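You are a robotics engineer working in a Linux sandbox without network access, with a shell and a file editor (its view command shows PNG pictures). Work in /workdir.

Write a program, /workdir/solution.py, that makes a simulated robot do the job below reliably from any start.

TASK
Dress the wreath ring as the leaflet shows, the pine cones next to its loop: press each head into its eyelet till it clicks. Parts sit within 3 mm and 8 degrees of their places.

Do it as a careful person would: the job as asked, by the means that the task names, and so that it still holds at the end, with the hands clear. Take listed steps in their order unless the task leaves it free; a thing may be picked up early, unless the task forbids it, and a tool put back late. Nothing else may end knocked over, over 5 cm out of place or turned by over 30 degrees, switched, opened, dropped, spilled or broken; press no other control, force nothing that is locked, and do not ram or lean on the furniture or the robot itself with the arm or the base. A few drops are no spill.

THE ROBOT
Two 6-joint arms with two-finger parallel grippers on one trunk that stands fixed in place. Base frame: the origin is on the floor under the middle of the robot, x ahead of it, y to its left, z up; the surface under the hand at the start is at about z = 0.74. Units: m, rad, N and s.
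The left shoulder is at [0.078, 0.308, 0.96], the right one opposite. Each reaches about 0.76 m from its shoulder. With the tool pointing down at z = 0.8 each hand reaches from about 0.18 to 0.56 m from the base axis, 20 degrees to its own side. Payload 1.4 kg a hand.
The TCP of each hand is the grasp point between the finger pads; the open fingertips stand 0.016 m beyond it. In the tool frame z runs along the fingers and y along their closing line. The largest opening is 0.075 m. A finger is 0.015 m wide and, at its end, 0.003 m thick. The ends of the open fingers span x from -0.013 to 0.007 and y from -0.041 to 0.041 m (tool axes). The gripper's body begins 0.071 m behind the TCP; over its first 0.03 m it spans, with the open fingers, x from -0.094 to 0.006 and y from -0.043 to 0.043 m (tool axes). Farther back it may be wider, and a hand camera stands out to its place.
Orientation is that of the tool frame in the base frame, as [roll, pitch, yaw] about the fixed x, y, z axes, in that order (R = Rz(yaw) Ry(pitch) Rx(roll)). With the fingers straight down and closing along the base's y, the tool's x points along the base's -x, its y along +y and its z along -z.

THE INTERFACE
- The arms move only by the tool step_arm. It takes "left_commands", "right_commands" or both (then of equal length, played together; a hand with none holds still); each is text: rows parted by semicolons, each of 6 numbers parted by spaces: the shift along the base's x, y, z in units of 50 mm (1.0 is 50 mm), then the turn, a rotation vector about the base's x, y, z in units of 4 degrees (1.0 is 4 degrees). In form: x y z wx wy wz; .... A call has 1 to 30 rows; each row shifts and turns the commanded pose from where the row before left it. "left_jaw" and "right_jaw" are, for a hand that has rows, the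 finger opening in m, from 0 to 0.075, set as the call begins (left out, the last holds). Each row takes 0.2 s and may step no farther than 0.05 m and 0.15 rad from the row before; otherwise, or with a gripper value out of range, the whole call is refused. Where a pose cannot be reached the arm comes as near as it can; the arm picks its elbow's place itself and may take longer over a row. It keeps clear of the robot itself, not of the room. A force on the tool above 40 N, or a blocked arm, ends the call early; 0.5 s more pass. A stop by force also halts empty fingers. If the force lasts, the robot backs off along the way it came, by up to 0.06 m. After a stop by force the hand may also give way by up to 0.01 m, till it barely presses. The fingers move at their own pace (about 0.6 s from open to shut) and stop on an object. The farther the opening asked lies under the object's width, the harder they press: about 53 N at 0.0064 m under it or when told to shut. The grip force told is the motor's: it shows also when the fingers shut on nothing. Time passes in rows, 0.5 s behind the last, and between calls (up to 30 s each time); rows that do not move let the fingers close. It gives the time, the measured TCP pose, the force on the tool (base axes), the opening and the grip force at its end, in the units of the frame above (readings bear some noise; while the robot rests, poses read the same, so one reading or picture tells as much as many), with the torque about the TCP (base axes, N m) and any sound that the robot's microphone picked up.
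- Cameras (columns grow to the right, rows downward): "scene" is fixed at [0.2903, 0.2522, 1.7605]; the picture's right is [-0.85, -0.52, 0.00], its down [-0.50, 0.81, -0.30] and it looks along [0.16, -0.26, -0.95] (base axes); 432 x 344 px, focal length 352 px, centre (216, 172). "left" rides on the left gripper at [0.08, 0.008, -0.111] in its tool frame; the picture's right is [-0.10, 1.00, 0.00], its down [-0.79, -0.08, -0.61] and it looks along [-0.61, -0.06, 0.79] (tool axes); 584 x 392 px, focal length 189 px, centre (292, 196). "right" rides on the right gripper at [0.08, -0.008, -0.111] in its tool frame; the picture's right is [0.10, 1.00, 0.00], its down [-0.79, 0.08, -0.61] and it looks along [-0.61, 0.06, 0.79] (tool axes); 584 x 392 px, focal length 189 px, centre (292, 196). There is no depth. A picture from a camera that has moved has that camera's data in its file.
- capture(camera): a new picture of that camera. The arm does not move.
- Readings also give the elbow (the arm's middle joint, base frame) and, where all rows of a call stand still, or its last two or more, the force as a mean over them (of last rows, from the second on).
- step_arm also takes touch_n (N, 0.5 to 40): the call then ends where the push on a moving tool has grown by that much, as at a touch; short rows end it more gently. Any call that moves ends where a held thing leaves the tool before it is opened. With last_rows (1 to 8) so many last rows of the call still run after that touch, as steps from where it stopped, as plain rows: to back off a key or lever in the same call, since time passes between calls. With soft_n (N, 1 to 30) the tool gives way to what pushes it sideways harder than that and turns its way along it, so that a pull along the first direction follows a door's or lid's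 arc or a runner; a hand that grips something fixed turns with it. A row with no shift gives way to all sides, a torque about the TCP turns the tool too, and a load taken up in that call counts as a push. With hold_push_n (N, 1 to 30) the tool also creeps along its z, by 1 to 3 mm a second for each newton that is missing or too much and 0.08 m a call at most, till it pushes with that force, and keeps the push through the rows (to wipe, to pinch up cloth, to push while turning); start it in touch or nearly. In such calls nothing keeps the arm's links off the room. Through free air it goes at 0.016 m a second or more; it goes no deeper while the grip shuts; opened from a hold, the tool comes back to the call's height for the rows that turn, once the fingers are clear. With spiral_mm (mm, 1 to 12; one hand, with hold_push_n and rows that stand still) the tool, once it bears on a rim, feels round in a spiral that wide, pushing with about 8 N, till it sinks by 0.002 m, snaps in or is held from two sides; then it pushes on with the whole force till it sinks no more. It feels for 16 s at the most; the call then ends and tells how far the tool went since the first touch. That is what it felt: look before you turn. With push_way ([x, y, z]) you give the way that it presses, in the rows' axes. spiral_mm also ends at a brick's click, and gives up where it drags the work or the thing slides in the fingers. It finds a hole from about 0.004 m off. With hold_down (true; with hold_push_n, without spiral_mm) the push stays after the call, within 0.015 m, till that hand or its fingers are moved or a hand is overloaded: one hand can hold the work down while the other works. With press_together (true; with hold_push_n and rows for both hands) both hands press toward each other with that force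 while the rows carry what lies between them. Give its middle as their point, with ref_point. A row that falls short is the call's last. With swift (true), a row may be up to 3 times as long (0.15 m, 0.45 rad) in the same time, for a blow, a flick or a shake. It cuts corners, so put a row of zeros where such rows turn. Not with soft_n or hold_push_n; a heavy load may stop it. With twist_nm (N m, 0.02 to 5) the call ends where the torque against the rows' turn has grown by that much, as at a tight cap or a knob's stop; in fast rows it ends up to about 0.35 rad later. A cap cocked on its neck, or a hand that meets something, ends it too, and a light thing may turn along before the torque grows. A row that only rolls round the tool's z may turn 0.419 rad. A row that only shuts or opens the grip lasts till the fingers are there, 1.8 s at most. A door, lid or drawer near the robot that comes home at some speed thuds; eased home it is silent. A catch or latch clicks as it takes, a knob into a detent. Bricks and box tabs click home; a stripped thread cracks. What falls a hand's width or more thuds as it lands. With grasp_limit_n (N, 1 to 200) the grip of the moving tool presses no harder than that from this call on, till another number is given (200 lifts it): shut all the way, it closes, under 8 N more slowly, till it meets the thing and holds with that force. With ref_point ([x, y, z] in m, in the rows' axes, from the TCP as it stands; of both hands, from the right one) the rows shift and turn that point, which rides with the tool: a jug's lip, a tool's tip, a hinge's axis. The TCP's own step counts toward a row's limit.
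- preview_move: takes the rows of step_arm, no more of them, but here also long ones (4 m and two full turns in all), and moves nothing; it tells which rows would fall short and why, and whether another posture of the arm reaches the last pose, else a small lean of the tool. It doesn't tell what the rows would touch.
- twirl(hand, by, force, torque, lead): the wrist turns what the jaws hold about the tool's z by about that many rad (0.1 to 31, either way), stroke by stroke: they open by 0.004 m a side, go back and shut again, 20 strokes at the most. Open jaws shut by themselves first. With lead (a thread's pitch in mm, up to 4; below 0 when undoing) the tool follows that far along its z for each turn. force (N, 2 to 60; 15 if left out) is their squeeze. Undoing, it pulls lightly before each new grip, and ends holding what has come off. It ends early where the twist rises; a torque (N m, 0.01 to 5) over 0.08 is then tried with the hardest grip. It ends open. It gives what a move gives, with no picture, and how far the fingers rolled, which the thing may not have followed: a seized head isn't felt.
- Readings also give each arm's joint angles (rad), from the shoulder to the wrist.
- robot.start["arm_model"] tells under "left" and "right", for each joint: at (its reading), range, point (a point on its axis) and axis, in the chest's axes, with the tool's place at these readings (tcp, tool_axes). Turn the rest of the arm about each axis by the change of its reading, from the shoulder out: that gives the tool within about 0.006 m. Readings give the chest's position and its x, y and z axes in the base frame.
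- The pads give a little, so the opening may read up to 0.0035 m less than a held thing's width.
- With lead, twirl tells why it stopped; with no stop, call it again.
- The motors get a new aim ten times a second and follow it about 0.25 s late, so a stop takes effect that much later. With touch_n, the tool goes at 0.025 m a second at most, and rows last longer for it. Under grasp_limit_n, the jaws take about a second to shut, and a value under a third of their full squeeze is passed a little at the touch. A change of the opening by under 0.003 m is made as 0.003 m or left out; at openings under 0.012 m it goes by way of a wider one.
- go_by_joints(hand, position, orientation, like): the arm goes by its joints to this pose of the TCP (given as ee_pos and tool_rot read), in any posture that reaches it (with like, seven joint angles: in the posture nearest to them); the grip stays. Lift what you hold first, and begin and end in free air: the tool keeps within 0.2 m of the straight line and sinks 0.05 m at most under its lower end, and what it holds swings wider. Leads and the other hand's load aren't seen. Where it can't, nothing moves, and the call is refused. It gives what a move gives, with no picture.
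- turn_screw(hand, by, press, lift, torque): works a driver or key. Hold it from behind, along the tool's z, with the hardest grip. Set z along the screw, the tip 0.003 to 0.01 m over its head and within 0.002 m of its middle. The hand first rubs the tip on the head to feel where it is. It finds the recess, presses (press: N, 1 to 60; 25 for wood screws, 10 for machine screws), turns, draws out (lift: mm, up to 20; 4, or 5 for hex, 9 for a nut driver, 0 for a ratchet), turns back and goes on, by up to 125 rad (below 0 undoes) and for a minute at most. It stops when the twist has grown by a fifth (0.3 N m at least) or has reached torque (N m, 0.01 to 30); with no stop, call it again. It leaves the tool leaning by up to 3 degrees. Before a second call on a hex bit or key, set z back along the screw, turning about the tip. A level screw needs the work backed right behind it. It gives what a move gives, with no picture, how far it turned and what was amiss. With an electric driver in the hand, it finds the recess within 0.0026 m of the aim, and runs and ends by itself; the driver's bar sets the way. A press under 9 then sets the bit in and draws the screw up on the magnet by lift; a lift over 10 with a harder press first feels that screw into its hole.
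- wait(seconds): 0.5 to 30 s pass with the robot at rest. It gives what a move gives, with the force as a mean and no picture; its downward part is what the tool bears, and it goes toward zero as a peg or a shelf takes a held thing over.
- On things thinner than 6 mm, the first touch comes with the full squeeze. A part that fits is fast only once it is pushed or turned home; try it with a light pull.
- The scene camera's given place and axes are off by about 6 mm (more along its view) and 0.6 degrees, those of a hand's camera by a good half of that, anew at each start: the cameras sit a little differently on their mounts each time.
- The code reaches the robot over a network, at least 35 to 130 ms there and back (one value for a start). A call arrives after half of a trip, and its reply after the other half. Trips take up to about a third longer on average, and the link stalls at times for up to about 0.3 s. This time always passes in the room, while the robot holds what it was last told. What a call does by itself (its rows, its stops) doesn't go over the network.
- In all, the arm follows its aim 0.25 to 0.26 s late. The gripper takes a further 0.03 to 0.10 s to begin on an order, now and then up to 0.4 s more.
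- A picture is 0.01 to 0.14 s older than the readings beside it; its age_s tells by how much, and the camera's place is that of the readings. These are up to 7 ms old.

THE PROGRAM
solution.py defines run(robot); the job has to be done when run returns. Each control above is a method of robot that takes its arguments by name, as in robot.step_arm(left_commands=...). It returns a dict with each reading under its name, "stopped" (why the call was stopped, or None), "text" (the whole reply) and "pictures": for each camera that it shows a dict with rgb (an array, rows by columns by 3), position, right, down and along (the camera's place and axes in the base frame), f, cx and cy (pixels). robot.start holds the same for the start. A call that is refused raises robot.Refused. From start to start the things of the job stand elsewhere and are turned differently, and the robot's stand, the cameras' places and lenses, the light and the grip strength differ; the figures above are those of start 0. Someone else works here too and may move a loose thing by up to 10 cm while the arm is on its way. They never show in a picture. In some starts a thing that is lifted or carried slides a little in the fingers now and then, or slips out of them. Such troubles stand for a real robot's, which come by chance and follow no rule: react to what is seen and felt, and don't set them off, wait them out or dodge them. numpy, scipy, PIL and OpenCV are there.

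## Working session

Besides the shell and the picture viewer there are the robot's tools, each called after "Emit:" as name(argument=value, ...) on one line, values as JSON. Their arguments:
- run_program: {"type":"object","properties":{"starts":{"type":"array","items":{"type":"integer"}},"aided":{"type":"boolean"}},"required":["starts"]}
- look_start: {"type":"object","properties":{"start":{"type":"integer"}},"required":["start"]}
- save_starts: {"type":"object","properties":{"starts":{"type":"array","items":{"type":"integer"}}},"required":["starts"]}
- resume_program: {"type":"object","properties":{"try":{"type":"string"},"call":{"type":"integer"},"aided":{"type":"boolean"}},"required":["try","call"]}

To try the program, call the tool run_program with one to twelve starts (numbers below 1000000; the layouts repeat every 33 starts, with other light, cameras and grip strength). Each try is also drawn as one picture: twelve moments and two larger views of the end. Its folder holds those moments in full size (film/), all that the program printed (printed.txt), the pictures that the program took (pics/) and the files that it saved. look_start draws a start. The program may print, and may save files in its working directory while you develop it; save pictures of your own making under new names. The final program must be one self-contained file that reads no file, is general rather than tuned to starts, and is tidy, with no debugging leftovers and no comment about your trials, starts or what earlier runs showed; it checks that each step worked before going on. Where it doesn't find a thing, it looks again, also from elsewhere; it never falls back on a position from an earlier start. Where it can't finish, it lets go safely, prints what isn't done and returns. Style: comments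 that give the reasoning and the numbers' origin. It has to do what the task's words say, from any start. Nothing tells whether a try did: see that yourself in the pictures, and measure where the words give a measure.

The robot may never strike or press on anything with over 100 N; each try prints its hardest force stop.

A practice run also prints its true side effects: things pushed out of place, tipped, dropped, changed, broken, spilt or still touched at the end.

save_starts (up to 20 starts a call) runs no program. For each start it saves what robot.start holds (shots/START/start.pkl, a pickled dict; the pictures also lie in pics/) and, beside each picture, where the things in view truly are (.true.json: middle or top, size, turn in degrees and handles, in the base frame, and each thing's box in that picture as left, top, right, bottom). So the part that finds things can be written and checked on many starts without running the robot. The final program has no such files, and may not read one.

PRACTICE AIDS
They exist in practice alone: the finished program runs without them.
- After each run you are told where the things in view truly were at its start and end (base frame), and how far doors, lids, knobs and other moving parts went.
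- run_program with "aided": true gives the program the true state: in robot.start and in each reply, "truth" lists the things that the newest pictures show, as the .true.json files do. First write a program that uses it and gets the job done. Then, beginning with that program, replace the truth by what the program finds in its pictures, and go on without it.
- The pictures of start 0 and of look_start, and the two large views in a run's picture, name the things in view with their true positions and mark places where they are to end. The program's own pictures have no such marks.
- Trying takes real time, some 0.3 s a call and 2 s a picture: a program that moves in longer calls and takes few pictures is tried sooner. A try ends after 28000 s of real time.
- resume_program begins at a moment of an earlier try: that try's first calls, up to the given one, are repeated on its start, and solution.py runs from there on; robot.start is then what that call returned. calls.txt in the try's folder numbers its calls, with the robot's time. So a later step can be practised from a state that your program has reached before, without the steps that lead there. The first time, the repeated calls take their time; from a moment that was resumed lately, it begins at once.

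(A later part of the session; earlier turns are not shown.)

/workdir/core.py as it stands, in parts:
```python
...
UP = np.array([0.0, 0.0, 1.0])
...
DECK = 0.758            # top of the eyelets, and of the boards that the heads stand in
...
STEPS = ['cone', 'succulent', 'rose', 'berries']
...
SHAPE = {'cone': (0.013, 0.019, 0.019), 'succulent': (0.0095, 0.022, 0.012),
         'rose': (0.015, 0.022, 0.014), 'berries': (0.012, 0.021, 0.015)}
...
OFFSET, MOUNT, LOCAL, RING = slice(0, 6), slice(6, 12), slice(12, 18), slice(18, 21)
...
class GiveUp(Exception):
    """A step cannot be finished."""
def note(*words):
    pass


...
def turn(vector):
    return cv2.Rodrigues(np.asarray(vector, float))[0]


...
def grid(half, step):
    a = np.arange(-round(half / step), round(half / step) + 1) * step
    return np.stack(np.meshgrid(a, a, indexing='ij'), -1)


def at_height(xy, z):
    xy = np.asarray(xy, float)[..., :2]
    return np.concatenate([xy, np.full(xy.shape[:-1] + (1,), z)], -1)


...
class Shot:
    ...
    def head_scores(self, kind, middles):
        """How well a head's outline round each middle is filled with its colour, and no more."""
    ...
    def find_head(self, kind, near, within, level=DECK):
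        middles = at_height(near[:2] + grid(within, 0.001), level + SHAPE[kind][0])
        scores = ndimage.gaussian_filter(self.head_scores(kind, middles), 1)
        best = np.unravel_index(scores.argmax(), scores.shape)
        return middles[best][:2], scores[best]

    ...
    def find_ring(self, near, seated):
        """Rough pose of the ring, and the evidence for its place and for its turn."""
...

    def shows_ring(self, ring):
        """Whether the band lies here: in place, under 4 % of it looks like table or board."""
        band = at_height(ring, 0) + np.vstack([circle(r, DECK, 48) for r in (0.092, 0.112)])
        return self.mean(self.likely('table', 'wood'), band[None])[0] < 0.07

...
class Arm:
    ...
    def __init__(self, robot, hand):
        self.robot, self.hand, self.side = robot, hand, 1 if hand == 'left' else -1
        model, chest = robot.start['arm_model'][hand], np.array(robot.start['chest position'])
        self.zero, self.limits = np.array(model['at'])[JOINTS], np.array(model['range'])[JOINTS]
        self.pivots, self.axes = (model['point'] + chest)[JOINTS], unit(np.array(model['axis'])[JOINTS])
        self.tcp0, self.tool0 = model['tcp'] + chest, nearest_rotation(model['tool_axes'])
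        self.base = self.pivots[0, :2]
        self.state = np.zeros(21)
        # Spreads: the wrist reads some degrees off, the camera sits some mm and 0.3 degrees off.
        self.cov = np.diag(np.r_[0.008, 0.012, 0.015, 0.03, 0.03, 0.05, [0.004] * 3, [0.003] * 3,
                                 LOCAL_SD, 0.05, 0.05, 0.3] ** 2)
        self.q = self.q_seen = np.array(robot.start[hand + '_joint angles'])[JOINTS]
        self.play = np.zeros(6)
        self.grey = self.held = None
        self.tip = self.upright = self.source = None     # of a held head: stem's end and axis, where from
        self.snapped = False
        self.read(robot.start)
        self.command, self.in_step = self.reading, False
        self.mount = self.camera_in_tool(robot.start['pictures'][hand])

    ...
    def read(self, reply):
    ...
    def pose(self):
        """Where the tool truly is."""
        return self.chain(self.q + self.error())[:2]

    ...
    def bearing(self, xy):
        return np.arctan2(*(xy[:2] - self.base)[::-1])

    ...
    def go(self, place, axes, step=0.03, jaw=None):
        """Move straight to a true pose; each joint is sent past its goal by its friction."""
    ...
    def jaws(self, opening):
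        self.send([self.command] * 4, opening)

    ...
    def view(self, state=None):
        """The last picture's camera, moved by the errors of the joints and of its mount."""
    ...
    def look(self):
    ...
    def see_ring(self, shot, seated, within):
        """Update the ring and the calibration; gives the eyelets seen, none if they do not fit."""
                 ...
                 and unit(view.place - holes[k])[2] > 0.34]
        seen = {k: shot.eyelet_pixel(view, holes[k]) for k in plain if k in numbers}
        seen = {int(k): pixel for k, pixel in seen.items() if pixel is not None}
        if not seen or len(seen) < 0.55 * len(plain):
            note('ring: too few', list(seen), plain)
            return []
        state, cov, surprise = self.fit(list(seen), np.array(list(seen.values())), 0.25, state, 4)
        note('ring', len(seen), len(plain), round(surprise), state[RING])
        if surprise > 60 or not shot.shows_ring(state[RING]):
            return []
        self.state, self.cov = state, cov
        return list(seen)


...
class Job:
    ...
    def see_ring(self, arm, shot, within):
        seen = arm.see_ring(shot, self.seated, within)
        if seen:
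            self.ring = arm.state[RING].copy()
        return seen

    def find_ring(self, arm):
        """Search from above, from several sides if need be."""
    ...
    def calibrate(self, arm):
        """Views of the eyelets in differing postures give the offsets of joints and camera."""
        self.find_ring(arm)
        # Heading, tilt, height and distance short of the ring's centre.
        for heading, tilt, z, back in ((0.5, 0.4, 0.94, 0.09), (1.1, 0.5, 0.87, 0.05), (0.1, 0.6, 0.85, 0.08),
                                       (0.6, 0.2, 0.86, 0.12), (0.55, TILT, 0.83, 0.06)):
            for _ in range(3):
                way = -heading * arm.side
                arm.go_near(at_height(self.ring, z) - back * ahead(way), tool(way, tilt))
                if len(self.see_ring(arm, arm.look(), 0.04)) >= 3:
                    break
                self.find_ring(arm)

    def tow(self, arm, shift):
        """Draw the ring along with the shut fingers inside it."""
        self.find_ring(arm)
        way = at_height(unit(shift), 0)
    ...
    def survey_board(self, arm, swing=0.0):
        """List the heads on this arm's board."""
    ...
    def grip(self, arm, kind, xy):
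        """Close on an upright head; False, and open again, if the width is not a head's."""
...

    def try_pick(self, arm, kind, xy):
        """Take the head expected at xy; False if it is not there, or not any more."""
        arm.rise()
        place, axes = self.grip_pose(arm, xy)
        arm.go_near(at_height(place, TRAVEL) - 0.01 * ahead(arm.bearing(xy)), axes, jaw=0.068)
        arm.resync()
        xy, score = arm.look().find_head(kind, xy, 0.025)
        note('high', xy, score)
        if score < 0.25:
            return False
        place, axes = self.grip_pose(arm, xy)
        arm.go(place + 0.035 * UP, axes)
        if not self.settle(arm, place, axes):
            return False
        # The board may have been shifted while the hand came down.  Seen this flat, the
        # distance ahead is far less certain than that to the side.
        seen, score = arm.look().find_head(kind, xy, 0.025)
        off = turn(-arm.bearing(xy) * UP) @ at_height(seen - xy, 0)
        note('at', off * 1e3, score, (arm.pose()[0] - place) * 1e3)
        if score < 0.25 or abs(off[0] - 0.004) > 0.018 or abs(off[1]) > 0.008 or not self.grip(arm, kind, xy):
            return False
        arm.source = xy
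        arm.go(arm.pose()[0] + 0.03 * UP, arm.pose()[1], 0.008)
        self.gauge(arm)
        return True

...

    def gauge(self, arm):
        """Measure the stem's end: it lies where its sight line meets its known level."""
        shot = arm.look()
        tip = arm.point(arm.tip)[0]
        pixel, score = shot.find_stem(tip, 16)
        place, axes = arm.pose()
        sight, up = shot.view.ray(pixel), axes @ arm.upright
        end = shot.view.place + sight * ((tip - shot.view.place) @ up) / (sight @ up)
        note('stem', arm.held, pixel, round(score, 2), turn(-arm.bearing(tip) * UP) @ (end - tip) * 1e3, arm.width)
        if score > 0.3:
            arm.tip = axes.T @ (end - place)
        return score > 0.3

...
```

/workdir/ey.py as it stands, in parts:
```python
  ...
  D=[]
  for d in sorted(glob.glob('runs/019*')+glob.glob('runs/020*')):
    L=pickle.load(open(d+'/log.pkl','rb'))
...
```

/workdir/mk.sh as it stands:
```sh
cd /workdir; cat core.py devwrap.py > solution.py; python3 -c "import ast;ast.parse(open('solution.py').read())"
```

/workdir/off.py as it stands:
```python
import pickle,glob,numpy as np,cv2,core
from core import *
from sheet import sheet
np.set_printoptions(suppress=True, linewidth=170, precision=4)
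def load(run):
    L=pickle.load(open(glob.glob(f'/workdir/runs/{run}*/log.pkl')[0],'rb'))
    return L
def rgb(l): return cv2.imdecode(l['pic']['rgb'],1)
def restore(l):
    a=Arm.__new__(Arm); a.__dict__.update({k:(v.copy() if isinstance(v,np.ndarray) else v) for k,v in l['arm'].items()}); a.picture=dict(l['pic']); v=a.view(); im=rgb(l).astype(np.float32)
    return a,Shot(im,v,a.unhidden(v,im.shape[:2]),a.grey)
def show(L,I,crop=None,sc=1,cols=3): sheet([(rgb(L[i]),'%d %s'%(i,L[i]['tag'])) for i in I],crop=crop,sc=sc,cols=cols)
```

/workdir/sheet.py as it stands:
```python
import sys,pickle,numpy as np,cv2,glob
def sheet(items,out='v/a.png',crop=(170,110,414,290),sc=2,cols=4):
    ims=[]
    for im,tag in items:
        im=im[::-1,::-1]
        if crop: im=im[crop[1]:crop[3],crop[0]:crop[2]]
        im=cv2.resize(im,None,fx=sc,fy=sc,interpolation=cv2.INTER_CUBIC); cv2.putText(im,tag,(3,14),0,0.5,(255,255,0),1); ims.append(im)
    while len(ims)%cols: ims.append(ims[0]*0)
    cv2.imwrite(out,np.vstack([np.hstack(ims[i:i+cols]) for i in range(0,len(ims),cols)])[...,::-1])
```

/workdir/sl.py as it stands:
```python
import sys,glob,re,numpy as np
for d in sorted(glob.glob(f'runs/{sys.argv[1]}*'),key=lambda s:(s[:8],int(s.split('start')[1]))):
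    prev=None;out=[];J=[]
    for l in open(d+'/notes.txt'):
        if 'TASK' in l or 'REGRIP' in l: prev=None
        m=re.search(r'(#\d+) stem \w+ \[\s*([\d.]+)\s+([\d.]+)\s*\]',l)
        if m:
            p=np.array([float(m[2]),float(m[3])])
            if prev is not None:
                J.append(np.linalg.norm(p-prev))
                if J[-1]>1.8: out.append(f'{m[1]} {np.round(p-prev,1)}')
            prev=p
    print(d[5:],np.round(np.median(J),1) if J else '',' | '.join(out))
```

```bash
cd /workdir; echo 39; grep -vE "want|hole |moving" runs/021_start39/notes.txt | cut -c1-125 | sed -n '20,62p'; grep -c moving runs/021_start*/notes.txt | tr '\n' ' '; echo; echo 40; grep -B7 -A5 " stop " runs/021_start40/notes.txt | cut -c1-260
```

```text
39
 36.1 #12 ring 11 11 5 [ 0.5637  0.0288 -0.0168]
 38.8 #13 ring 10 10 6 [0.5699 0.032  0.0217]
 42.2 #14 find_ring [ 0.534   0.051  -0.0349] 0.9 0.5694
 42.2 #14 ring 9 11 5 [ 0.5666  0.0287 -0.0155]
 44.7 #15 ring 9 9 5 [0.5698 0.0326 0.0257]
 48.3 #16 find_ring [ 0.5345  0.0605 -0.1047] 0.9 0.4995
 48.3 #16 ring 11 11 5 [ 0.5636  0.0315 -0.0255]
 50.9 #17 ring 10 10 7 [0.5703 0.0307 0.0209]
 54.4 #18 find_ring [ 0.535   0.055  -0.0698] 0.9 0.5093
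 54.4 #18 ring 10 11 5 [ 0.5639  0.0294 -0.0187]
 58.3 #19 ring 6 6 6 [ 0.5699  0.0274 -0.0105]
 60.6 #20 find_ring [ 0.5305  0.053  -0.0349] 0.9 0.8581
 60.6 #20 ring 10 11 4 [ 0.5662  0.033  -0.0204]
 63.0 #21 ring 5 5 6 [ 0.5704  0.0272 -0.0026]
 65.3 #22 find_ring [ 0.536   0.056  -0.0698] 0.9 0.5106
 65.3 #22 ring 9 11 4 [ 0.5633  0.0317 -0.0157]
 67.8 #23 ring 6 6 6 [ 0.5696  0.0266 -0.0094]
 70.3 #24 find_ring [ 0.5365  0.0555 -0.0698] 0.9 0.4954
 70.3 #24 ring 11 11 5 [ 0.5656  0.0302 -0.0233]
 74.5 #25 ring 7 7 6 [ 0.5697  0.0279 -0.0049]
 77.9 #26 find_ring [ 0.537   0.06   -0.1047] 0.9 0.457
 77.9 #26 ring 10 11 5 [ 0.5654  0.032  -0.028 ]
 80.8 #27 ring 7 7 6 [ 0.5691  0.0271 -0.0103]
 84.3 #28 find_ring [ 0.5375  0.0595 -0.1047] 0.9 0.4584
 84.3 #28 ring 10 11 6 [ 0.5645  0.0284 -0.0251]
 87.2 #29 ring 7 7 6 [ 0.5688  0.0275 -0.0089]
 90.7 #30 find_ring [ 0.538   0.054  -0.0698] 0.9 0.4206
 90.7 #30 ring 11 11 5 [ 0.5646  0.0299 -0.0204]
 93.3 #31 head list [0.444  0.286  0.2094] 3.5 ['cone', 'succulent', 'rose', 'succulent', 'succulent', 'berries']
100.0 #32 find_ring [0.5485 0.0045 0.1396] 0.9 0.6527
100.0 #32 ring 11 11 5 [0.5616 0.0354 0.0394]
102.1 #33 ring 11 11 5 [0.5689 0.0354 0.0339]
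104.1 #34 find_ring [ 0.544  -0.      0.1396] 0.9 0.6824
104.1 #34 ring 8 11 5 [0.5593 0.036  0.0371]
106.3 #35 ring 10 11 6 [0.5687 0.0372 0.0309]
108.2 #36 find_ring [0.5445 0.0005 0.1396] 0.9 0.6185
108.2 #36 ring 11 11 5 [0.5613 0.0395 0.0369]
110.2 #37 ring 11 11 6 [0.5676 0.0358 0.0313]
112.1 #38 find_ring [0.545  0.001  0.1396] 0.9 0.5562
112.1 #38 ring 10 11 5 [0.5589 0.0378 0.0325]
116.4 #39 ring 10 10 4 [0.5668 0.0369 0.0501]
118.6 #40 find_ring [0.5405 0.003  0.1047] 0.9 0.8734
118.6 #40 ring 10 11 5 [0.5625 0.0385 0.0368]
runs/021_start39/notes.txt:11 runs/021_start40/notes.txt:5 runs/021_start43/notes.txt:14 runs/021_start44/notes.txt:6 runs/021_start45/notes.txt:6 runs/021_start46/notes.txt:2 
40
234.2 #47 want [-34.3  -0. ] got [  1.6  -1.9  -0.8 -31.3   0.5   0.9]
234.2 #47 aim 1 [0.1814 0.2025] 15.0
235.3 #47 land 2.9
236.5 #47 land 9.5
238.8 #47 press 20 False 15.1
239.6 #47 HEARD ['heard: snap']
239.6 #47 press 25 True 16.2
240.4 #47 stop stopped in row 1 (left hand): the force on the tool passed its limit at 40 N (the readings are from after the stop); the commanded pose is now the measured one
244.1 #47 TASK left 6 succulent
247.5 #48 high [0.627 0.228] 0.8008
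250.0 #48 settle [-1.3 -0.8 -1.9]
250.8 #49 at [2.  0.3 0. ] 0.6948 [-0.3 -1.   1.7]
254.3 #50 stem succulent [286.3 148.1] 0.9 [-1.9 -1.7  0. ] 0.0458
```

```bash
cd /workdir; echo 45; grep -vE "want|hole " runs/021_start45/notes.txt | cut -c1-125 | awk '/TASK right 10/,/TASK left 0/' | cut -d'#' -f2- | head -60; grep -vE "want" runs/021_start45/notes.txt | awk '/TASK right 5/,0' | cut -d'#' -f2- | cut -c1-110 | head -24
```

```text
45
41 TASK right 10 cone
42 high [ 0.483 -0.195] 0.6496
42 settle [-2.4 -0.2 -2.2]
43 at [-1.5 -1.7  0. ] 0.6187 [-1.2 -0.3 -1.5]
44 stem cone [291.7 148.4] 0.86 [-1.1 -2.3 -0. ] 0.0365
45 stem cone [291.7 147.8] 0.83 [-0.4235  0.4549 -0.0015] 0.0365
46 ring: no match
47 find_ring [ 0.4762  0.0011 -0.2094] 0.9 0.6739
47 ring 8 9 3 [ 0.5063  0.0142 -0.1728]
48 stem cone [291.8 147.9] 0.83 [-0.1422  0.0985 -0.0005] 0.0365
49 ring 7 7 25 [ 0.5054  0.0189 -0.1509]
50 ring 5 5 3 [ 0.5052  0.0196 -0.1287]
50 aim 3 [0.1865 0.021 ] 12.0
50 land -8.1
50 land -7.9
51 tow [ 0.5052  0.0196 -0.1287] [-0.015 -0.01 ]
52 find_ring [ 0.4957  0.0326 -0.1396] 1.0 0.5557
52 ring 11 11 1 [ 0.4998  0.0311 -0.1147]
52 hook [-0.0009  0.0012 -0.0005] [0.9, 0.6, 0.3]
52 towed [ 0.4303 -0.0128  0.7514] [5.3, -1.1, -0.2]
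53 find_ring [ 0.4803  0.0191 -0.1047] 1.0 0.4986
53 ring 10 11 1 [ 0.4829  0.0196 -0.07  ]
54 stem cone [291.5 148.7] 0.85 [10.9 -2.  -0.1] 0.0361
55 ring 6 6 2 [ 0.4869  0.0101 -0.0792]
56 ring 5 5 2 [ 0.487   0.0103 -0.0738]
56 aim 2 [-0.1431  0.378 ] 9.6
56 land 5.4
56 press 20 False 14.2
56 press 25 False 14.5
57 REGRIP
57 HEARD ['heard: snap']
57 press 22 True 15.0
57 TASK left 0 cone
91 TASK right 5 rose
92 high [ 0.366 -0.272] 0.4531
92 settle [-3.5  0.3 -2.1]
93 at [-22.1   0.    0. ] 0.3744 [ 0.7415 -0.5976  0.0671]
94 hole berries [ 0.404 -0.338] 0.8
94 hole rose [ 0.364 -0.27 ] 0.42
94 hole rose [ 0.464 -0.29 ] 0.09
94 hole rose [ 0.432 -0.226] 0.42
94 hole rose [ 0.532 -0.258] 0.07
94 hole rose [ 0.492 -0.194] 0.08
94 head list [ 0.448 -0.258  0.576] 1.9 ['berries', 'rose', 'rose']
95 high [ 0.366 -0.271] 0.4606
95 settle [-3.  -0.7 -2.6]
96 at [-22.3  -1.9   0. ] 0.4016 [ 1.2 -0.2  1.5]
97 hole berries [ 0.4   -0.338] 0.8
97 hole rose [ 0.364 -0.274] 0.46
97 hole rose [ 0.464 -0.302] 0.09
97 hole rose [ 0.432 -0.234] 0.42
97 hole rose [ 0.528 -0.258] 0.07
97 hole rose [ 0.492 -0.198] 0.1
97 head list [ 0.448 -0.262  0.576] 2.0 ['berries', 'rose', 'rose']
98 high [ 0.365 -0.272] 0.4458
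98 settle [-3.2  0.6 -2.5]
99 at [-20.3  -2.1   0. ] 0.3629 [ 1.5 -0.2  1.5]
```

```bash
cd /workdir; for s in 40 46 44; do echo; echo $s; grep -E " ring [0-9]|tow|TASK" runs/021_start$s/notes.txt | sed 's/.*#//' | awk '/TASK|tow/{printf "%s | ",$0; f=1; next} f{printf "%s\n",$0; f=0}' | sed 's/  */ /g' | cut -c1-200 | head -13; done; cat > t2.py <<'E'
from off import *
items=[]
for run,i in (('021_start45',92),('021_start45',93),('021_start45',72),('021_start45',73),('021_start45',43),('021_start45',44),('021_start40',47),('021_start39',69)):
    L=load(run); items.append((rgb(L[i]),f'{run[4:]} {i}'))
sheet(items,crop=(202,150,382,310),sc=2,cols=4)
E
python3 t2.py
```

```text
40
13 tow [0.5357 0.0263 0.0109] [-0.055 -0.02 ] | 14 ring 11 11 1 [0.535 0.027 0.0096]
15 tow [0.4647 0.0894 0.0105] [-0.03 -0.01] | 16 ring 11 11 1 [0.4645 0.0902 0.0112]
16 towed [0.3767 0.0566 0.7566] [3.6, -1.5, -0.8] | 17 ring 11 11 0 [0.4354 0.0804 0.0389]
17 TASK left 0 cone | 22 ring 6 6 1 [0.4374 0.0784 0.0398]
23 TASK right 10 cone | 28 ring 5 5 1 [0.4361 0.0783 0.0392]
29 TASK right 9 succulent | 34 ring 6 6 0 [0.4357 0.0785 0.0399]
35 TASK left 1 succulent | 40 ring 4 4 1 [0.4363 0.0784 0.0442]
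41 TASK left 4 succulent | 46 ring 6 6 0 [0.4341 0.0785 0.047 ]
47 TASK left 6 succulent | 52 ring 4 4 1 [0.4319 0.0795 0.0459]
53 TASK left 2 rose | 58 ring 5 5 2 [0.433 0.0791 0.0426]
59 TASK right 5 rose | 67 ring 2 2 0 [0.4324 0.0804 0.0373]
68 TASK right 8 rose | 73 ring 3 3 0 [0.4327 0.0801 0.038 ]
78 TASK right 7 berries | 83 ring 2 2 0 [0.4326 0.0807 0.0408]

46
13 tow [0.5295 0.0336 0.0695] [-0.055 -0.025] | 14 ring 9 11 1 [0.5281 0.032 0.0617]
14 towed [ 0.403 -0.0224 0.7499] [2.2, -1.7, -0.8] | 15 ring 9 11 1 [0.4361 0.0209 0.0402]
15 TASK left 0 cone | 20 ring 6 6 0 [0.4367 0.02 0.0437]
21 TASK right 10 cone | 26 ring 5 5 0 [0.4372 0.0223 0.045 ]
27 TASK right 9 succulent | 32 ring 6 6 0 [0.4376 0.0222 0.0426]
33 TASK left 1 succulent | 38 ring 4 4 1 [0.4375 0.0195 0.0397]
43 TASK left 4 succulent | 48 ring 6 6 0 [0.4364 0.02 0.0357]
49 TASK left 6 succulent | 54 ring 4 4 4 [0.4354 0.0205 0.0347]
55 TASK left 2 rose | 60 ring 5 5 2 [0.4376 0.0192 0.0444]
62 TASK right 5 rose | 67 ring 2 2 0 [0.4358 0.0197 0.055 ]
68 TASK right 8 rose | 73 ring 3 3 0 [0.4375 0.0205 0.0551]
74 TASK right 7 berries | 79 ring 1 1 0 [0.4368 0.0193 0.0547]
80 TASK left 3 berries | 85 ring 1 1 0 [0.4363 0.0181 0.0555]

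44
23 tow [ 0.5635 0.0098 -0.0325] [-0.08 0. ] | 24 ring 10 11 1 [ 0.5624 0.0092 -0.0299]
24 towed [0.4256 0.0128 0.7626] [2.5, 0.8, 1.7] | 25 ring 11 11 2 [ 0.5009 0.0095 -0.0859]
25 TASK right 10 cone | 30 ring 6 6 0 [ 0.5013 0.0088 -0.0864]
31 tow [ 0.5014 0.009 -0.0856] [-0.015 0.005] | 32 ring 10 10 1 [ 0.4998 0.0085 -0.0873]
32 towed [0.4235 0.0338 0.7531] [3.1, 0.8, -0.7] | 33 ring 10 10 0 [ 0.4802 0.0155 -0.1157]
33 TASK left 0 cone | 39 ring 9 9 1 [ 0.4594 0.0133 -0.1225]
42 TASK left 1 succulent | 47 ring 5 5 0 [ 0.4583 0.0138 -0.1202]
48 TASK left 4 succulent | 53 ring 7 7 0 [ 0.4556 0.0147 -0.1101]
54 TASK left 6 succulent | 59 ring 6 6 2 [ 0.4547 0.0152 -0.1087]
64 TASK right 9 succulent | 70 ring 4 4 0 [ 0.4796 0.0166 -0.1124]
73 TASK right 5 rose | 78 ring 3 3 1 [ 0.4786 0.0163 -0.1258]
79 TASK right 8 rose | 84 ring 4 4 0 [ 0.4786 0.0172 -0.119 ]
85 TASK left 2 rose | 91 ring 2 3 0 [ 0.4537 0.0149 -0.1184]
```

View /workdir/v/a.png

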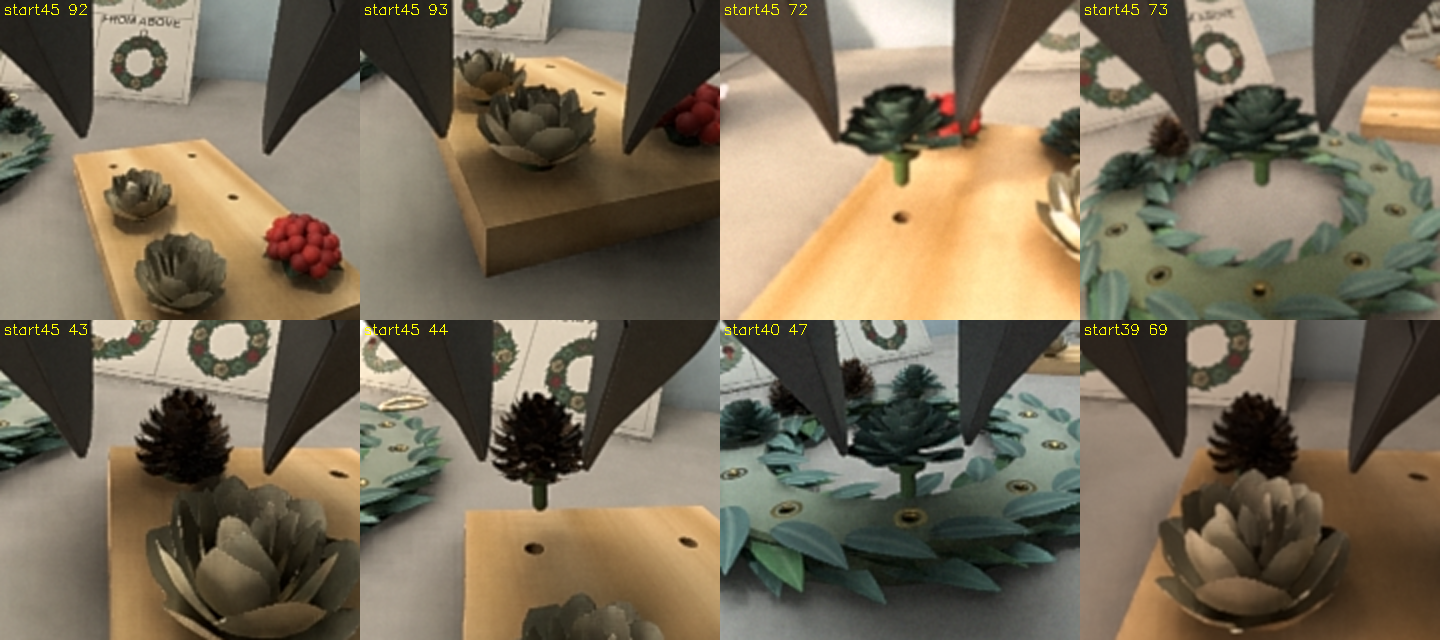

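```bash
cd /workdir; cat > t2.py <<'E'
from off import *
import re
R={k:[] for k in STEPS}; rng=np.random.default_rng(0)
for d in sorted(glob.glob('runs/019*')+glob.glob('runs/02[01]*')):
    if d[-2:] in('39','44') : continue
    L=pickle.load(open(d+'/log.pkl','rb')); kind=None
    for line in open(d+'/notes.txt'):
        w=line.replace('[',' ').replace(']',' ').split()
        if w[2]=='TASK': kind=w[-1]
        if w[2]=='high': xy=np.array([float(w[3]),float(w[4])])
        if w[2]=='at':
            a,shot=restore(L[int(w[1][1:])]); h=a.bearing(xy)
            def sc(p):
                m=at_height(p,DECK+SHAPE[kind][0])+at_height(grid(1,0.25)*[0.012,0.006],0)@turn(-h*UP)
                return shot.head_scores(kind,m).max()
            R[kind].append([sc(xy)]+[sc(xy+(turn(h*UP)@[f,s,0])[:2]) for f,s in((0,0.02),(0,-0.02),(0.035,0),(-0.035,0),(0.06,0))])
for k,v in R.items():
    v=np.array(v); print(k,len(v),'true',np.percentile(v[:,0],[0,5,50]).round(2),'shifted p50',np.percentile(v[:,1:],50,0).round(2),'p95',np.percentile(v[:,1:],95,0).round(2))
E
python3 t2.py
```

```text
cone 27 true [0.48 0.49 0.58] shifted p50 [0.12 0.19 0.48 0.37 0.31] p95 [0.2  0.28 0.51 0.43 0.36]
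succulent 53 true [0.25 0.41 0.65] shifted p50 [0.23 0.17 0.42 0.13 0.15] p95 [0.34 0.24 0.49 0.18 0.24]
rose 41 true [0.31 0.32 0.44] shifted p50 [0.21 0.23 0.26 0.32 0.1 ] p95 [0.27 0.32 0.35 0.41 0.2 ]
berries 22 true [0.78 0.79 0.84] shifted p50 [0.24 0.29 0.43 0.25 0.14] p95 [0.31 0.36 0.49 0.31 0.18]
```

```bash
cd /workdir; cat > ed.py <<'E'
s=open('/workdir/core.py').read()
def rep(a,b):
    global s
    assert s.count(a)==1,(s.count(a),a)
    s=s.replace(a,b)
def between(a,b,new):
    global s
    i=s.index(a); j=s.index(b,i) if b else len(s); s=s[:i]+new+s[j:]
def save(): open('/workdir/core.py','w').write(s)
E
python3 - <<'E'
from ed import *
rep('''    def shows_ring(self, ring):
        """Whether the band lies here: in place, under 4 % of it looks like table or board."""
''','''    def shows_ring(self, ring):
        """Whether the band lies here: in place, under 4 % of it looks like table or board."""
''')
rep('''        if surprise > 60 or not shot.shows_ring(state[RING]):
            return []
''','''        shot.view = self.view(state)
        if surprise > 60 or not shot.shows_ring(state[RING]):
            note('ring: rejected')
            return []
''')
rep('''                if len(self.see_ring(arm, arm.look(), 0.04)) >= 3:
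                    break
                self.find_ring(arm)
''','''                if len(self.see_ring(arm, arm.look(), 0.04)) >= 3:
                    views += 1
                    break
                self.find_ring(arm)
        if views < 3:
            raise GiveUp('the eyelets were not seen well enough')
''')
rep('''        self.find_ring(arm)
        # Heading, tilt''','''        self.find_ring(arm)
        views = 0
        # Heading, tilt''')
rep('''        self.held = None
        self.jaws(min(self.width + 0.012, 0.075))
''','''        self.held, opening = None, min(self.width + 0.012, 0.075)
        for _ in range(4):      # a stop by force halts the fingers too
            self.jaws(opening)
            if self.width > opening - 0.004:
                break
''')
rep('''    def try_pick(self, arm, kind, xy):
''','''    def try_pick(self, arm, kind, xy, confirmed):
''')
between('''        # The board may have been shifted while''','''    def gauge(''','''        # The board may have been shifted while the hand came down.  Seen this flat, shade can
        # falsify the distance ahead, so that is waived once a second survey has confirmed it.
        seen, score = arm.look().find_head(kind, xy, 0.025)
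        off = turn(-arm.bearing(xy) * UP) @ at_height(seen - xy, 0)
        note('at', off * 1e3, score, (arm.pose()[0] - place) * 1e3)
        moved = abs(off[1]) > 0.008 or (abs(off[0] - 0.004) > 0.018 and not confirmed)
        if score < 0.2 or moved or not self.grip(arm, kind, xy):
            return False
        arm.source = xy
        arm.go(arm.pose()[0] + 0.03 * UP, arm.pose()[1], 0.008)
        return True

    def pick(self, arm, kind):
        tried = []
        for swing in (0.0, 0.0, 0.4, -0.4, 0.0, 0.0):
            places = [xy for k, xy in self.heads[arm] if k == kind]
            if places:
                xy = min(places, key=arm.distance)
                if self.try_pick(arm, kind, xy, any(np.linalg.norm(xy - before) < 0.012 for before in tried)):
                    self.heads[arm] = [head for head in self.heads[arm] if head[1] is not xy]
                    return
                tried.append(xy)
            self.survey_board(arm, swing)
        raise GiveUp('no %s could be picked' % kind)

''')
save()
E
sh mk.sh; grep -h moving runs/021_start43/notes.txt | head -5
```

```text
112.6 #23 moving [-0.0009 -0.0003 -0.0002]
117.4 #24 moving [-0.0009  0.     -0.0002]
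121.8 #25 moving [-0.0007  0.0004  0.0002]
123.1 #25 moving [-0.0008 -0.      0.0003]
124.4 #25 moving [-0.0008 -0.0001  0.0002]
```

Emit:
run_program(starts=[47,48,49,50,51,52,53,54])

```text
start 47: the program ran to its end; ended at 494 s after 441 calls; force stops 0; side effects: none; picture: runs/022_start47/film.png
truly, at the start (base frame, m): wreath ring middle [0.539, 0.03, 0.753], turned -89.0 degrees; cream rose middle [0.541, 0.233, 0.766], turned 19.0 degrees; teal succulent middle [0.466, 0.312, 0.765], turned -92.0 degrees; red berry cluster middle [0.512, -0.28, 0.766], turned 155.0 degrees; cream rose middle [0.531, -0.206, 0.766], turned 118.0 degrees; teal succulent middle [0.588, -0.299, 0.765], turned -131.0 degrees; pine cone middle [0.463, 0.236, 0.77], turned -55.0 degrees; pine cone middle [0.682, -0.245, 0.77], turned -94.0 degrees; teal succulent middle [0.619, 0.23, 0.765], turned 93.0 degrees; cream rose middle [0.606, -0.226, 0.766], turned -168.0 degrees; red berry cluster middle [0.622, 0.306, 0.766], turned 56.0 degrees; teal succulent middle [0.544, 0.309, 0.765], turned -18.0 degrees; small leaf ring middle [0.488, 0.487, 0.751], turned -44.0 degrees; drilled board middle [0.597, -0.262, 0.749], turned -104.0 degrees; medium petal ring middle [0.49, 0.624, 0.754], turned 25.0 degrees; square post middle [0.514, -0.482, 0.751], turned -90.0 degrees
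truly, at the end (base frame, m): wreath ring middle [0.492, 0.013, 0.753], turned -88.0 degrees; cream rose middle [0.489, 0.114, 0.767], turned 3.0 degrees; teal succulent middle [0.542, 0.092, 0.765], turned -119.0 degrees; red berry cluster middle [0.438, -0.081, 0.766], turned 149.0 degrees; cream rose middle [0.375, 0.01, 0.767], turned -178.0 degrees; teal succulent middle [0.546, -0.062, 0.765], turned -106.0 degrees; pine cone middle [0.574, 0.045, 0.77], turned -73.0 degrees; pine cone middle [0.576, -0.013, 0.77], turned -60.0 degrees; teal succulent middle [0.393, -0.045, 0.765], turned 55.0 degrees; cream rose middle [0.495, -0.087, 0.767], turned -150.0 degrees; red berry cluster middle [0.264, 0.151, 0.757], turned -4.0 degrees; teal succulent middle [0.39, 0.065, 0.765], turned -55.0 degrees; drilled board middle [0.541, 0.27, 0.749], turned -92.0 degrees; square post middle [0.514, -0.482, 0.751], turned -90.0 degrees; small leaf ring middle [0.488, 0.487, 0.751], turned -44.0 degrees; drilled board middle [0.596, -0.262, 0.749], turned -104.0 degrees
Stopped: dropped
Not pressed in: berries

start 48: the program ran to its end; ended at 468 s after 415 calls; force stops 0; side effects: none; picture: runs/022_start48/film.png
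truly, at the start (base frame, m): wreath ring middle [0.553, 0.031, 0.753], turned -95.0 degrees; cream rose middle [0.564, 0.25, 0.766], turned 27.0 degrees; teal succulent middle [0.479, 0.317, 0.765], turned -84.0 degrees; red berry cluster middle [0.481, -0.275, 0.766], turned 155.0 degrees; cream rose middle [0.499, -0.201, 0.766], turned 118.0 degrees; teal succulent middle [0.557, -0.293, 0.765], turned -131.0 degrees; pine cone middle [0.487, 0.242, 0.77], turned -47.0 degrees; pine cone middle [0.651, -0.238, 0.77], turned -94.0 degrees; teal succulent middle [0.642, 0.258, 0.765], turned 101.0 degrees; cream rose middle [0.575, -0.219, 0.766], turned -168.0 degrees; red berry cluster middle [0.634, 0.334, 0.766], turned 64.0 degrees; teal succulent middle [0.556, 0.325, 0.765], turned -10.0 degrees; small leaf ring middle [0.488, 0.487, 0.751], turned -44.0 degrees; square post middle [0.514, -0.482, 0.751], turned -90.0 degrees; square post middle [0.514, -0.54, 0.751], turned -90.0 degrees; medium petal ring middle [0.49, 0.624, 0.754], turned 25.0 degrees
truly, at the end (base frame, m): wreath ring middle [0.499, 0.016, 0.753], turned -93.0 degrees; cream rose middle [0.504, 0.117, 0.767], turned 11.0 degrees; teal succulent middle [0.555, 0.09, 0.765], turned -108.0 degrees; red berry cluster middle [0.436, -0.073, 0.766], turned 141.0 degrees; cream rose middle [0.382, 0.023, 0.767], turned 176.0 degrees; teal succulent middle [0.546, -0.063, 0.765], turned -106.0 degrees; pine cone middle [0.583, 0.04, 0.77], turned -68.0 degrees; pine cone middle [0.58, -0.017, 0.77], turned -70.0 degrees; teal succulent middle [0.395, -0.033, 0.765], turned 62.0 degrees; cream rose middle [0.493, -0.084, 0.767], turned -150.0 degrees; red berry cluster middle [0.738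, 0.053, 0.761], turned 148.0 degrees; teal succulent middle [0.402, 0.077, 0.765], turned -45.0 degrees; square post middle [0.514, -0.482, 0.751], turned -90.0 degrees; small leaf ring middle [0.488, 0.487, 0.751], turned -44.0 degrees; drilled board middle [0.565, -0.256, 0.749], turned -103.0 degrees; drilled board middle [0.56, 0.287, 0.749], turned -84.0 degrees
Stopped: dropped
Not pressed in: berries

start 49: the program ran to its end; ended at 639 s after 550 calls; force stops 0; side effects: none; picture: runs/022_start49/film.png
truly, at the start (base frame, m): wreath ring middle [0.567, 0.025, 0.753], turned -86.0 degrees; cream rose middle [0.566, 0.256, 0.766], turned 32.0 degrees; teal succulent middle [0.475, 0.316, 0.765], turned -79.0 degrees; red berry cluster middle [0.478, -0.339, 0.766], turned -173.0 degrees; cream rose middle [0.455, -0.267, 0.766], turned 150.0 degrees; teal succulent middle [0.552, -0.315, 0.765], turned -99.0 degrees; pine cone middle [0.489, 0.242, 0.77], turned -42.0 degrees; pine cone middle [0.603, -0.219, 0.77], turned -62.0 degrees; teal succulent middle [0.642, 0.271, 0.765], turned 106.0 degrees; cream rose middle [0.529, -0.243, 0.766], turned -136.0 degrees; red berry cluster middle [0.628, 0.345, 0.766], turned 69.0 degrees; teal succulent middle [0.551, 0.331, 0.765], turned -5.0 degrees; small leaf ring middle [0.488, 0.487, 0.751], turned -44.0 degrees; medium petal ring middle [0.49, 0.624, 0.754], turned 25.0 degrees; square post middle [0.514, -0.482, 0.751], turned -90.0 degrees; square post middle [0.514, -0.54, 0.751], turned -90.0 degrees
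truly, at the end (base frame, m): wreath ring middle [0.444, 0.004, 0.753], turned -84.0 degrees; cream rose middle [0.433, 0.105, 0.767], turned 12.0 degrees; teal succulent middle [0.487, 0.087, 0.765], turned -110.0 degrees; red berry cluster middle [0.397, -0.093, 0.766], turned -169.0 degrees; cream rose middle [0.328, -0.008, 0.767], turned -136.0 degrees; teal succulent middle [0.35, -0.061, 0.765], turned -66.0 degrees; pine cone middle [0.523, 0.043, 0.77], turned -66.0 degrees; pine cone middle [0.53, -0.015, 0.77], turned -31.0 degrees; teal succulent middle [0.504, -0.066, 0.765], turned 34.0 degrees; cream rose middle [0.455, -0.095, 0.767], turned -115.0 degrees; red berry cluster middle [0.377, 0.091, 0.766], turned 77.0 degrees; teal succulent middle [0.338, 0.049, 0.765], turned -47.0 degrees; drilled board middle [0.54, -0.28, 0.749], turned -72.0 degrees; square post middle [0.514, -0.482, 0.751], turned -90.0 degrees; small leaf ring middle [0.488, 0.487, 0.751], turned -44.0 degrees; drilled board middle [0.558, 0.291, 0.749], turned -79.0 degrees
All eleven heads have snapped in.

start 50: the program ran to its end; ended at 456 s after 379 calls; force stops 0; side effects: none; picture: runs/022_start50/film.png
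truly, at the start (base frame, m): wreath ring middle [0.55, -0.006, 0.753], turned -89.0 degrees; cream rose middle [0.474, 0.216, 0.766], turned 12.0 degrees; teal succulent middle [0.409, 0.303, 0.765], turned -99.0 degrees; red berry cluster middle [0.394, -0.304, 0.766], turned 171.0 degrees; cream rose middle [0.392, -0.228, 0.766], turned 134.0 degrees; teal succulent middle [0.472, -0.301, 0.765], turned -115.0 degrees; pine cone middle [0.397, 0.228, 0.77], turned -62.0 degrees; pine cone middle [0.548, -0.222, 0.77], turned -78.0 degrees; teal succulent middle [0.551, 0.204, 0.765], turned 86.0 degrees; cream rose middle [0.47, -0.225, 0.766], turned -152.0 degrees; red berry cluster middle [0.563, 0.279, 0.766], turned 49.0 degrees; teal succulent middle [0.486, 0.291, 0.765], turned -25.0 degrees; drilled board middle [0.471, -0.263, 0.749], turned -88.0 degrees; drilled board middle [0.48, 0.253, 0.749], turned -99.0 degrees; square post middle [0.514, -0.482, 0.751], turned -90.0 degrees; square post middle [0.514, -0.54, 0.751], turned -90.0 degrees
truly, at the end (base frame, m): wreath ring middle [0.501, 0.002, 0.753], turned -93.0 degrees; cream rose middle [0.505, 0.104, 0.767], turned -1.0 degrees; teal succulent middle [0.556, 0.078, 0.765], turned -124.0 degrees; red berry cluster middle [0.439, -0.087, 0.766], turned 161.0 degrees; cream rose middle [0.384, 0.009, 0.767], turned -165.0 degrees; teal succulent middle [0.549, -0.076, 0.765], turned -90.0 degrees; pine cone middle [0.585, 0.028, 0.77], turned -88.0 degrees; pine cone middle [0.582, -0.029, 0.77], turned -61.0 degrees; teal succulent middle [0.398, -0.047, 0.765], turned 52.0 degrees; cream rose middle [0.496, -0.098, 0.767], turned -138.0 degrees; red berry cluster middle [0.448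, 0.099, 0.766], turned 55.0 degrees; teal succulent middle [0.403, 0.063, 0.765], turned -57.0 degrees; drilled board middle [0.47, -0.263, 0.749], turned -88.0 degrees; drilled board middle [0.479, 0.253, 0.749], turned -99.0 degrees; square post middle [0.514, -0.482, 0.751], turned -90.0 degrees; small leaf ring middle [0.488, 0.487, 0.751], turned -44.0 degrees
All eleven heads have snapped in.

start 51: the program ran to its end; ended at 434 s after 383 calls; force stops 0; side effects: none; picture: runs/022_start51/film.png
truly, at the start (base frame, m): wreath ring middle [0.568, 0.002, 0.753], turned -89.0 degrees; cream rose middle [0.49, 0.23, 0.766], turned 38.0 degrees; teal succulent middle [0.393, 0.28, 0.765], turned -73.0 degrees; red berry cluster middle [0.501, -0.319, 0.766], turned -176.0 degrees; cream rose middle [0.481, -0.245, 0.766], turned 147.0 degrees; teal succulent middle [0.576, -0.298, 0.765], turned -102.0 degrees; pine cone middle [0.415, 0.207, 0.77], turned -36.0 degrees; pine cone middle [0.631, -0.204, 0.77], turned -65.0 degrees; teal succulent middle [0.564, 0.253, 0.765], turned 112.0 degrees; cream rose middle [0.556, -0.225, 0.766], turned -139.0 degrees; red berry cluster middle [0.542, 0.326, 0.766], turned 75.0 degrees; teal succulent middle [0.468, 0.303, 0.765], turned 1.0 degrees; drilled board middle [0.479, 0.266, 0.749], turned -73.0 degrees; drilled board middle [0.566, -0.261, 0.749], turned -75.0 degrees; square post middle [0.514, -0.482, 0.751], turned -90.0 degrees; square post middle [0.514, -0.54, 0.751], turned -90.0 degrees
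truly, at the end (base frame, m): wreath ring middle [0.48, -0.001, 0.753], turned -91.0 degrees; cream rose middle [0.481, 0.101, 0.767], turned 22.0 degrees; teal succulent middle [0.533, 0.076, 0.765], turned -96.0 degrees; red berry cluster middle [0.421, -0.092, 0.766], turned -179.0 degrees; cream rose middle [0.363, 0.002, 0.767], turned -148.0 degrees; teal succulent middle [0.531, -0.078, 0.765], turned -77.0 degrees; pine cone middle [0.563, 0.027, 0.77], turned -56.0 degrees; pine cone middle [0.562, -0.03, 0.77], turned -47.0 degrees; teal succulent middle [0.378, -0.053, 0.765], turned 67.0 degrees; cream rose middle [0.478, -0.101, 0.767], turned -122.0 degrees; red berry cluster middle [0.424, 0.094, 0.766], turned 80.0 degrees; teal succulent middle [0.38, 0.057, 0.765], turned -37.0 degrees; drilled board middle [0.478, 0.266, 0.749], turned -73.0 degrees; small leaf ring middle [0.488, 0.487, 0.751], turned -44.0 degrees; square post middle [0.514, -0.482, 0.751], turned -90.0 degrees; drilled board middle [0.566, -0.261, 0.749], turned -75.0 degrees
All eleven heads have snapped in.

start 52: the program ran to its end; ended at 489 s after 410 calls; force stops 0; side effects: none; picture: runs/022_start52/film.png
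truly, at the start (base frame, m): wreath ring middle [0.578, 0.002, 0.753], turned -89.0 degrees; cream rose middle [0.444, 0.214, 0.766], turned 13.0 degrees; teal succulent middle [0.377, 0.3, 0.765], turned -98.0 degrees; red berry cluster middle [0.383, -0.302, 0.766], turned 180.0 degrees; cream rose middle [0.369, -0.227, 0.766], turned 143.0 degrees; teal succulent middle [0.46, -0.287, 0.765], turned -106.0 degrees; pine cone middle [0.367, 0.224, 0.77], turned -61.0 degrees; pine cone middle [0.522, -0.198, 0.77], turned -69.0 degrees; teal succulent middle [0.521, 0.203, 0.765], turned 87.0 degrees; cream rose middle [0.445, -0.213, 0.766], turned -143.0 degrees; red berry cluster middle [0.532, 0.278, 0.766], turned 50.0 degrees; teal succulent middle [0.454, 0.289, 0.765], turned -24.0 degrees; small leaf ring middle [0.488, 0.487, 0.751], turned -44.0 degrees; drilled board middle [0.449, 0.251, 0.749], turned -98.0 degrees; drilled board middle [0.452, -0.25, 0.749], turned -79.0 degrees; medium petal ring middle [0.49, 0.624, 0.754], turned 25.0 degrees
truly, at the end (base frame, m): wreath ring middle [0.489, -0.014, 0.753], turned -92.0 degrees; cream rose middle [0.491, 0.088, 0.767], turned 0.0 degrees; teal succulent middle [0.543, 0.062, 0.765], turned -125.0 degrees; red berry cluster middle [0.429, -0.105, 0.766], turned 171.0 degrees; cream rose middle [0.372, -0.01, 0.767], turned -159.0 degrees; teal succulent middle [0.539, -0.092, 0.765], turned -85.0 degrees; pine cone middle [0.573, 0.013, 0.77], turned -84.0 degrees; pine cone middle [0.571, -0.044, 0.77], turned -54.0 degrees; teal succulent middle [0.387, -0.066, 0.765], turned 51.0 degrees; cream rose middle [0.486, -0.114, 0.767], turned -132.0 degrees; red berry cluster middle [0.434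, 0.081, 0.766], turned 58.0 degrees; teal succulent middle [0.39, 0.044, 0.765], turned -60.0 degrees; drilled board middle [0.448, 0.251, 0.749], turned -98.0 degrees; drilled board middle [0.452, -0.25, 0.749], turned -79.0 degrees; small leaf ring middle [0.488, 0.487, 0.751], turned -44.0 degrees; square post middle [0.514, -0.482, 0.751], turned -90.0 degrees
All eleven heads have snapped in.

start 53: the program ran to its end; ended at 490 s after 418 calls; force stops 0; side effects: none; picture: runs/022_start53/film.png
truly, at the start (base frame, m): wreath ring middle [0.535, 0.018, 0.753], turned -92.0 degrees; cream rose middle [0.529, 0.259, 0.766], turned 21.0 degrees; teal succulent middle [0.452, 0.335, 0.765], turned -90.0 degrees; red berry cluster middle [0.418, -0.285, 0.766], turned 168.0 degrees; cream rose middle [0.419, -0.209, 0.766], turned 131.0 degrees; teal succulent middle [0.496, -0.286, 0.765], turned -118.0 degrees; pine cone middle [0.451, 0.259, 0.77], turned -53.0 degrees; pine cone middle [0.575, -0.211, 0.77], turned -81.0 degrees; teal succulent middle [0.607, 0.259, 0.765], turned 95.0 degrees; cream rose middle [0.497, -0.21, 0.766], turned -155.0 degrees; red berry cluster middle [0.608, 0.335, 0.766], turned 58.0 degrees; teal succulent middle [0.53, 0.335, 0.765], turned -16.0 degrees; small leaf ring middle [0.488, 0.487, 0.751], turned -44.0 degrees; medium petal ring middle [0.49, 0.624, 0.754], turned 25.0 degrees; square post middle [0.514, -0.482, 0.751], turned -90.0 degrees; square post middle [0.514, -0.54, 0.751], turned -90.0 degrees
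truly, at the end (base frame, m): wreath ring middle [0.504, 0.013, 0.753], turned -93.0 degrees; cream rose middle [0.509, 0.114, 0.767], turned 4.0 degrees; teal succulent middle [0.56, 0.087, 0.765], turned -119.0 degrees; red berry cluster middle [0.441, -0.076, 0.766], turned 156.0 degrees; cream rose middle [0.387, 0.02, 0.767], turned -174.0 degrees; teal succulent middle [0.551, -0.066, 0.765], turned -94.0 degrees; pine cone middle [0.588, 0.037, 0.77], turned -84.0 degrees; pine cone middle [0.585, -0.02, 0.77], turned -62.0 degrees; teal succulent middle [0.4, -0.036, 0.765], turned 57.0 degrees; cream rose middle [0.498, -0.087, 0.768], turned -137.0 degrees; red berry cluster middle [0.452, 0.11, 0.766], turned 54.0 degrees; teal succulent middle [0.407, 0.075, 0.765], turned -52.0 degrees; drilled board middle [0.496, -0.248, 0.749], turned -91.0 degrees; drilled board middle [0.529, 0.296, 0.749], turned -90.0 degrees; square post middle [0.514, -0.482, 0.751], turned -90.0 degrees; small leaf ring middle [0.488, 0.487, 0.751], turned -44.0 degrees
Not pressed in: rose

start 54: the program ran to its end; ended at 443 s after 406 calls; force stops 0; side effects: none; picture: runs/022_start54/film.png
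truly, at the start (base frame, m): wreath ring middle [0.561, 0.001, 0.753], turned -92.0 degrees; cream rose middle [0.457, 0.245, 0.766], turned -4.0 degrees; teal succulent middle [0.419, 0.347, 0.765], turned -115.0 degrees; red berry cluster middle [0.466, -0.283, 0.766], turned 164.0 degrees; cream rose middle [0.473, -0.207, 0.766], turned 127.0 degrees; teal succulent middle [0.544, -0.289, 0.765], turned -122.0 degrees; pine cone middle [0.386, 0.278, 0.77], turned -78.0 degrees; pine cone middle [0.628, -0.221, 0.77], turned -85.0 degrees; teal succulent middle [0.528, 0.211, 0.765], turned 70.0 degrees; cream rose middle [0.55, -0.214, 0.766], turned -159.0 degrees; red berry cluster middle [0.56, 0.28, 0.766], turned 33.0 degrees; teal succulent middle [0.489, 0.313, 0.765], turned -41.0 degrees; small leaf ring middle [0.488, 0.487, 0.751], turned -44.0 degrees; square post middle [0.514, -0.482, 0.751], turned -90.0 degrees; drilled board middle [0.473, 0.279, 0.749], turned -115.0 degrees; square post middle [0.514, -0.54, 0.751], turned -90.0 degrees
truly, at the end (base frame, m): wreath ring middle [0.506, -0.002, 0.753], turned -94.0 degrees; cream rose middle [0.513, 0.1, 0.767], turned -18.0 degrees; teal succulent middle [0.563, 0.072, 0.765], turned -149.0 degrees; red berry cluster middle [0.442, -0.089, 0.766], turned 151.0 degrees; cream rose middle [0.389, 0.008, 0.767], turned -177.0 degrees; teal succulent middle [0.552, -0.082, 0.765], turned -100.0 degrees; pine cone middle [0.591, 0.021, 0.77], turned -113.0 degrees; pine cone middle [0.586, -0.036, 0.77], turned -66.0 degrees; teal succulent middle [0.401, -0.048, 0.765], turned 34.0 degrees; cream rose middle [0.498, -0.102, 0.767], turned -145.0 degrees; red berry cluster middle [0.456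, 0.096, 0.766], turned 38.0 degrees; teal succulent middle [0.409, 0.062, 0.765], turned -78.0 degrees; drilled board middle [0.472, 0.279, 0.749], turned -115.0 degrees; small leaf ring middle [0.488, 0.487, 0.751], turned -44.0 degrees; drilled board middle [0.546, -0.252, 0.749], turned -95.0 degrees; square post middle [0.514, -0.482, 0.751], turned -90.0 degrees
All eleven heads have snapped in.
```

```bash
cd /workdir; python3 sum.py 022; python3 sl.py 022
```

```text
== 022_start47 486.8 lands 14 Stopped: dropped / Not pressed in: berries
    #7 ring: too few [4, 5, 6, 7, 8, 9] [0, 1, 2, 3, 4, 5, 6, 7, 8, 9, 10] | l0#24 retry | r10#27 stem cone [292.7 143.6] 0.64 [ 5. -0.5 0. ] 0.0404 | r10#33 retry | r10#34 REGRIP | r9#43 retry | r9#47 retry | l3#84 stop stopped in row 8 (left hand): the held thing left the tool; the c | l3#84 DROPPED [0.4883 0.1375 0.87 ]
== 022_start48 461.1 lands 14 Stopped: dropped / Not pressed in: berries
    #9 ring: too few [3, 5, 6, 7, 8, 10] [0, 1, 2, 3, 4, 5, 6, 7, 8, 9, 10] | l0#26 retry | l1#45 retry | l4#54 retry | r8#78 retry | l3#85 stop stopped in row 7 (left hand): the held thing left the tool; the c | l3#85 DROPPED [0.5271 0.1911 0.8678]
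== 022_start49 631.6 lands 20 All eleven heads have snapped in.
    r10#26 ring: no match | r10#27 find_ring | r10#34 retry | r6#43 retry | l1#47 ring: too few [1] [1, 7, 8, 9] | l1#48 find_ring | l1#53 stem succulent [288.1 141.5] 0.74 [-5. -1.4 -0. ] 0.0458 | l1#55 retry | l1#57 stem succulent [288. 141.5] 0.74 [6.5 1.9 0. ] 0.0447 | l1#59 retry | l1#63 retry | l1#64 find_ring | l1#65 find_ring | l4#69 ring: no match | l4#70 find_ring | l4#77 retry | l9#82 ring: no match | l9#82 hover: not seen | r5#91 ring: no match | r5#92 find_ring | r5#94 ring: too few [5] [3, 5] | r5#95 find_ring | r8#107 retry | r7#116 retry | l3#120 ring: no match | l3#121 find_ring | l3#128 retry
== 022_start50 448.6 lands 11 All eleven heads have snapped in.
    
== 022_start51 426.3 lands 12 All eleven heads have snapped in.
    l6#44 retry
== 022_start52 481.0 lands 12 All eleven heads have snapped in.
    l4#39 retry | r5#52 resurvey
== 022_start53 482.8 lands 13 Not pressed in: rose
    #7 ring: too few [5, 6, 7, 8] [0, 1, 2, 3, 4, 5, 6, 7, 8, 9, 10] | #15 ring: too few [4, 5, 6, 7, 8, 9] [0, 1, 2, 3, 4, 5, 6, 7, 8, 9, 10] | l0#29 retry | l6#48 retry | r8#64 REGRIP | r8#64 REGRIP | r8#64 REGRIP
== 022_start54 435.9 lands 12 All eleven heads have snapped in.
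    l2#64 retry
022_start47 0.1 
022_start48 0.1 
022_start49 0.1 
022_start50  
022_start51 0.6 
022_start52 0.2 
022_start53 0.6 
022_start54 0.0 
```

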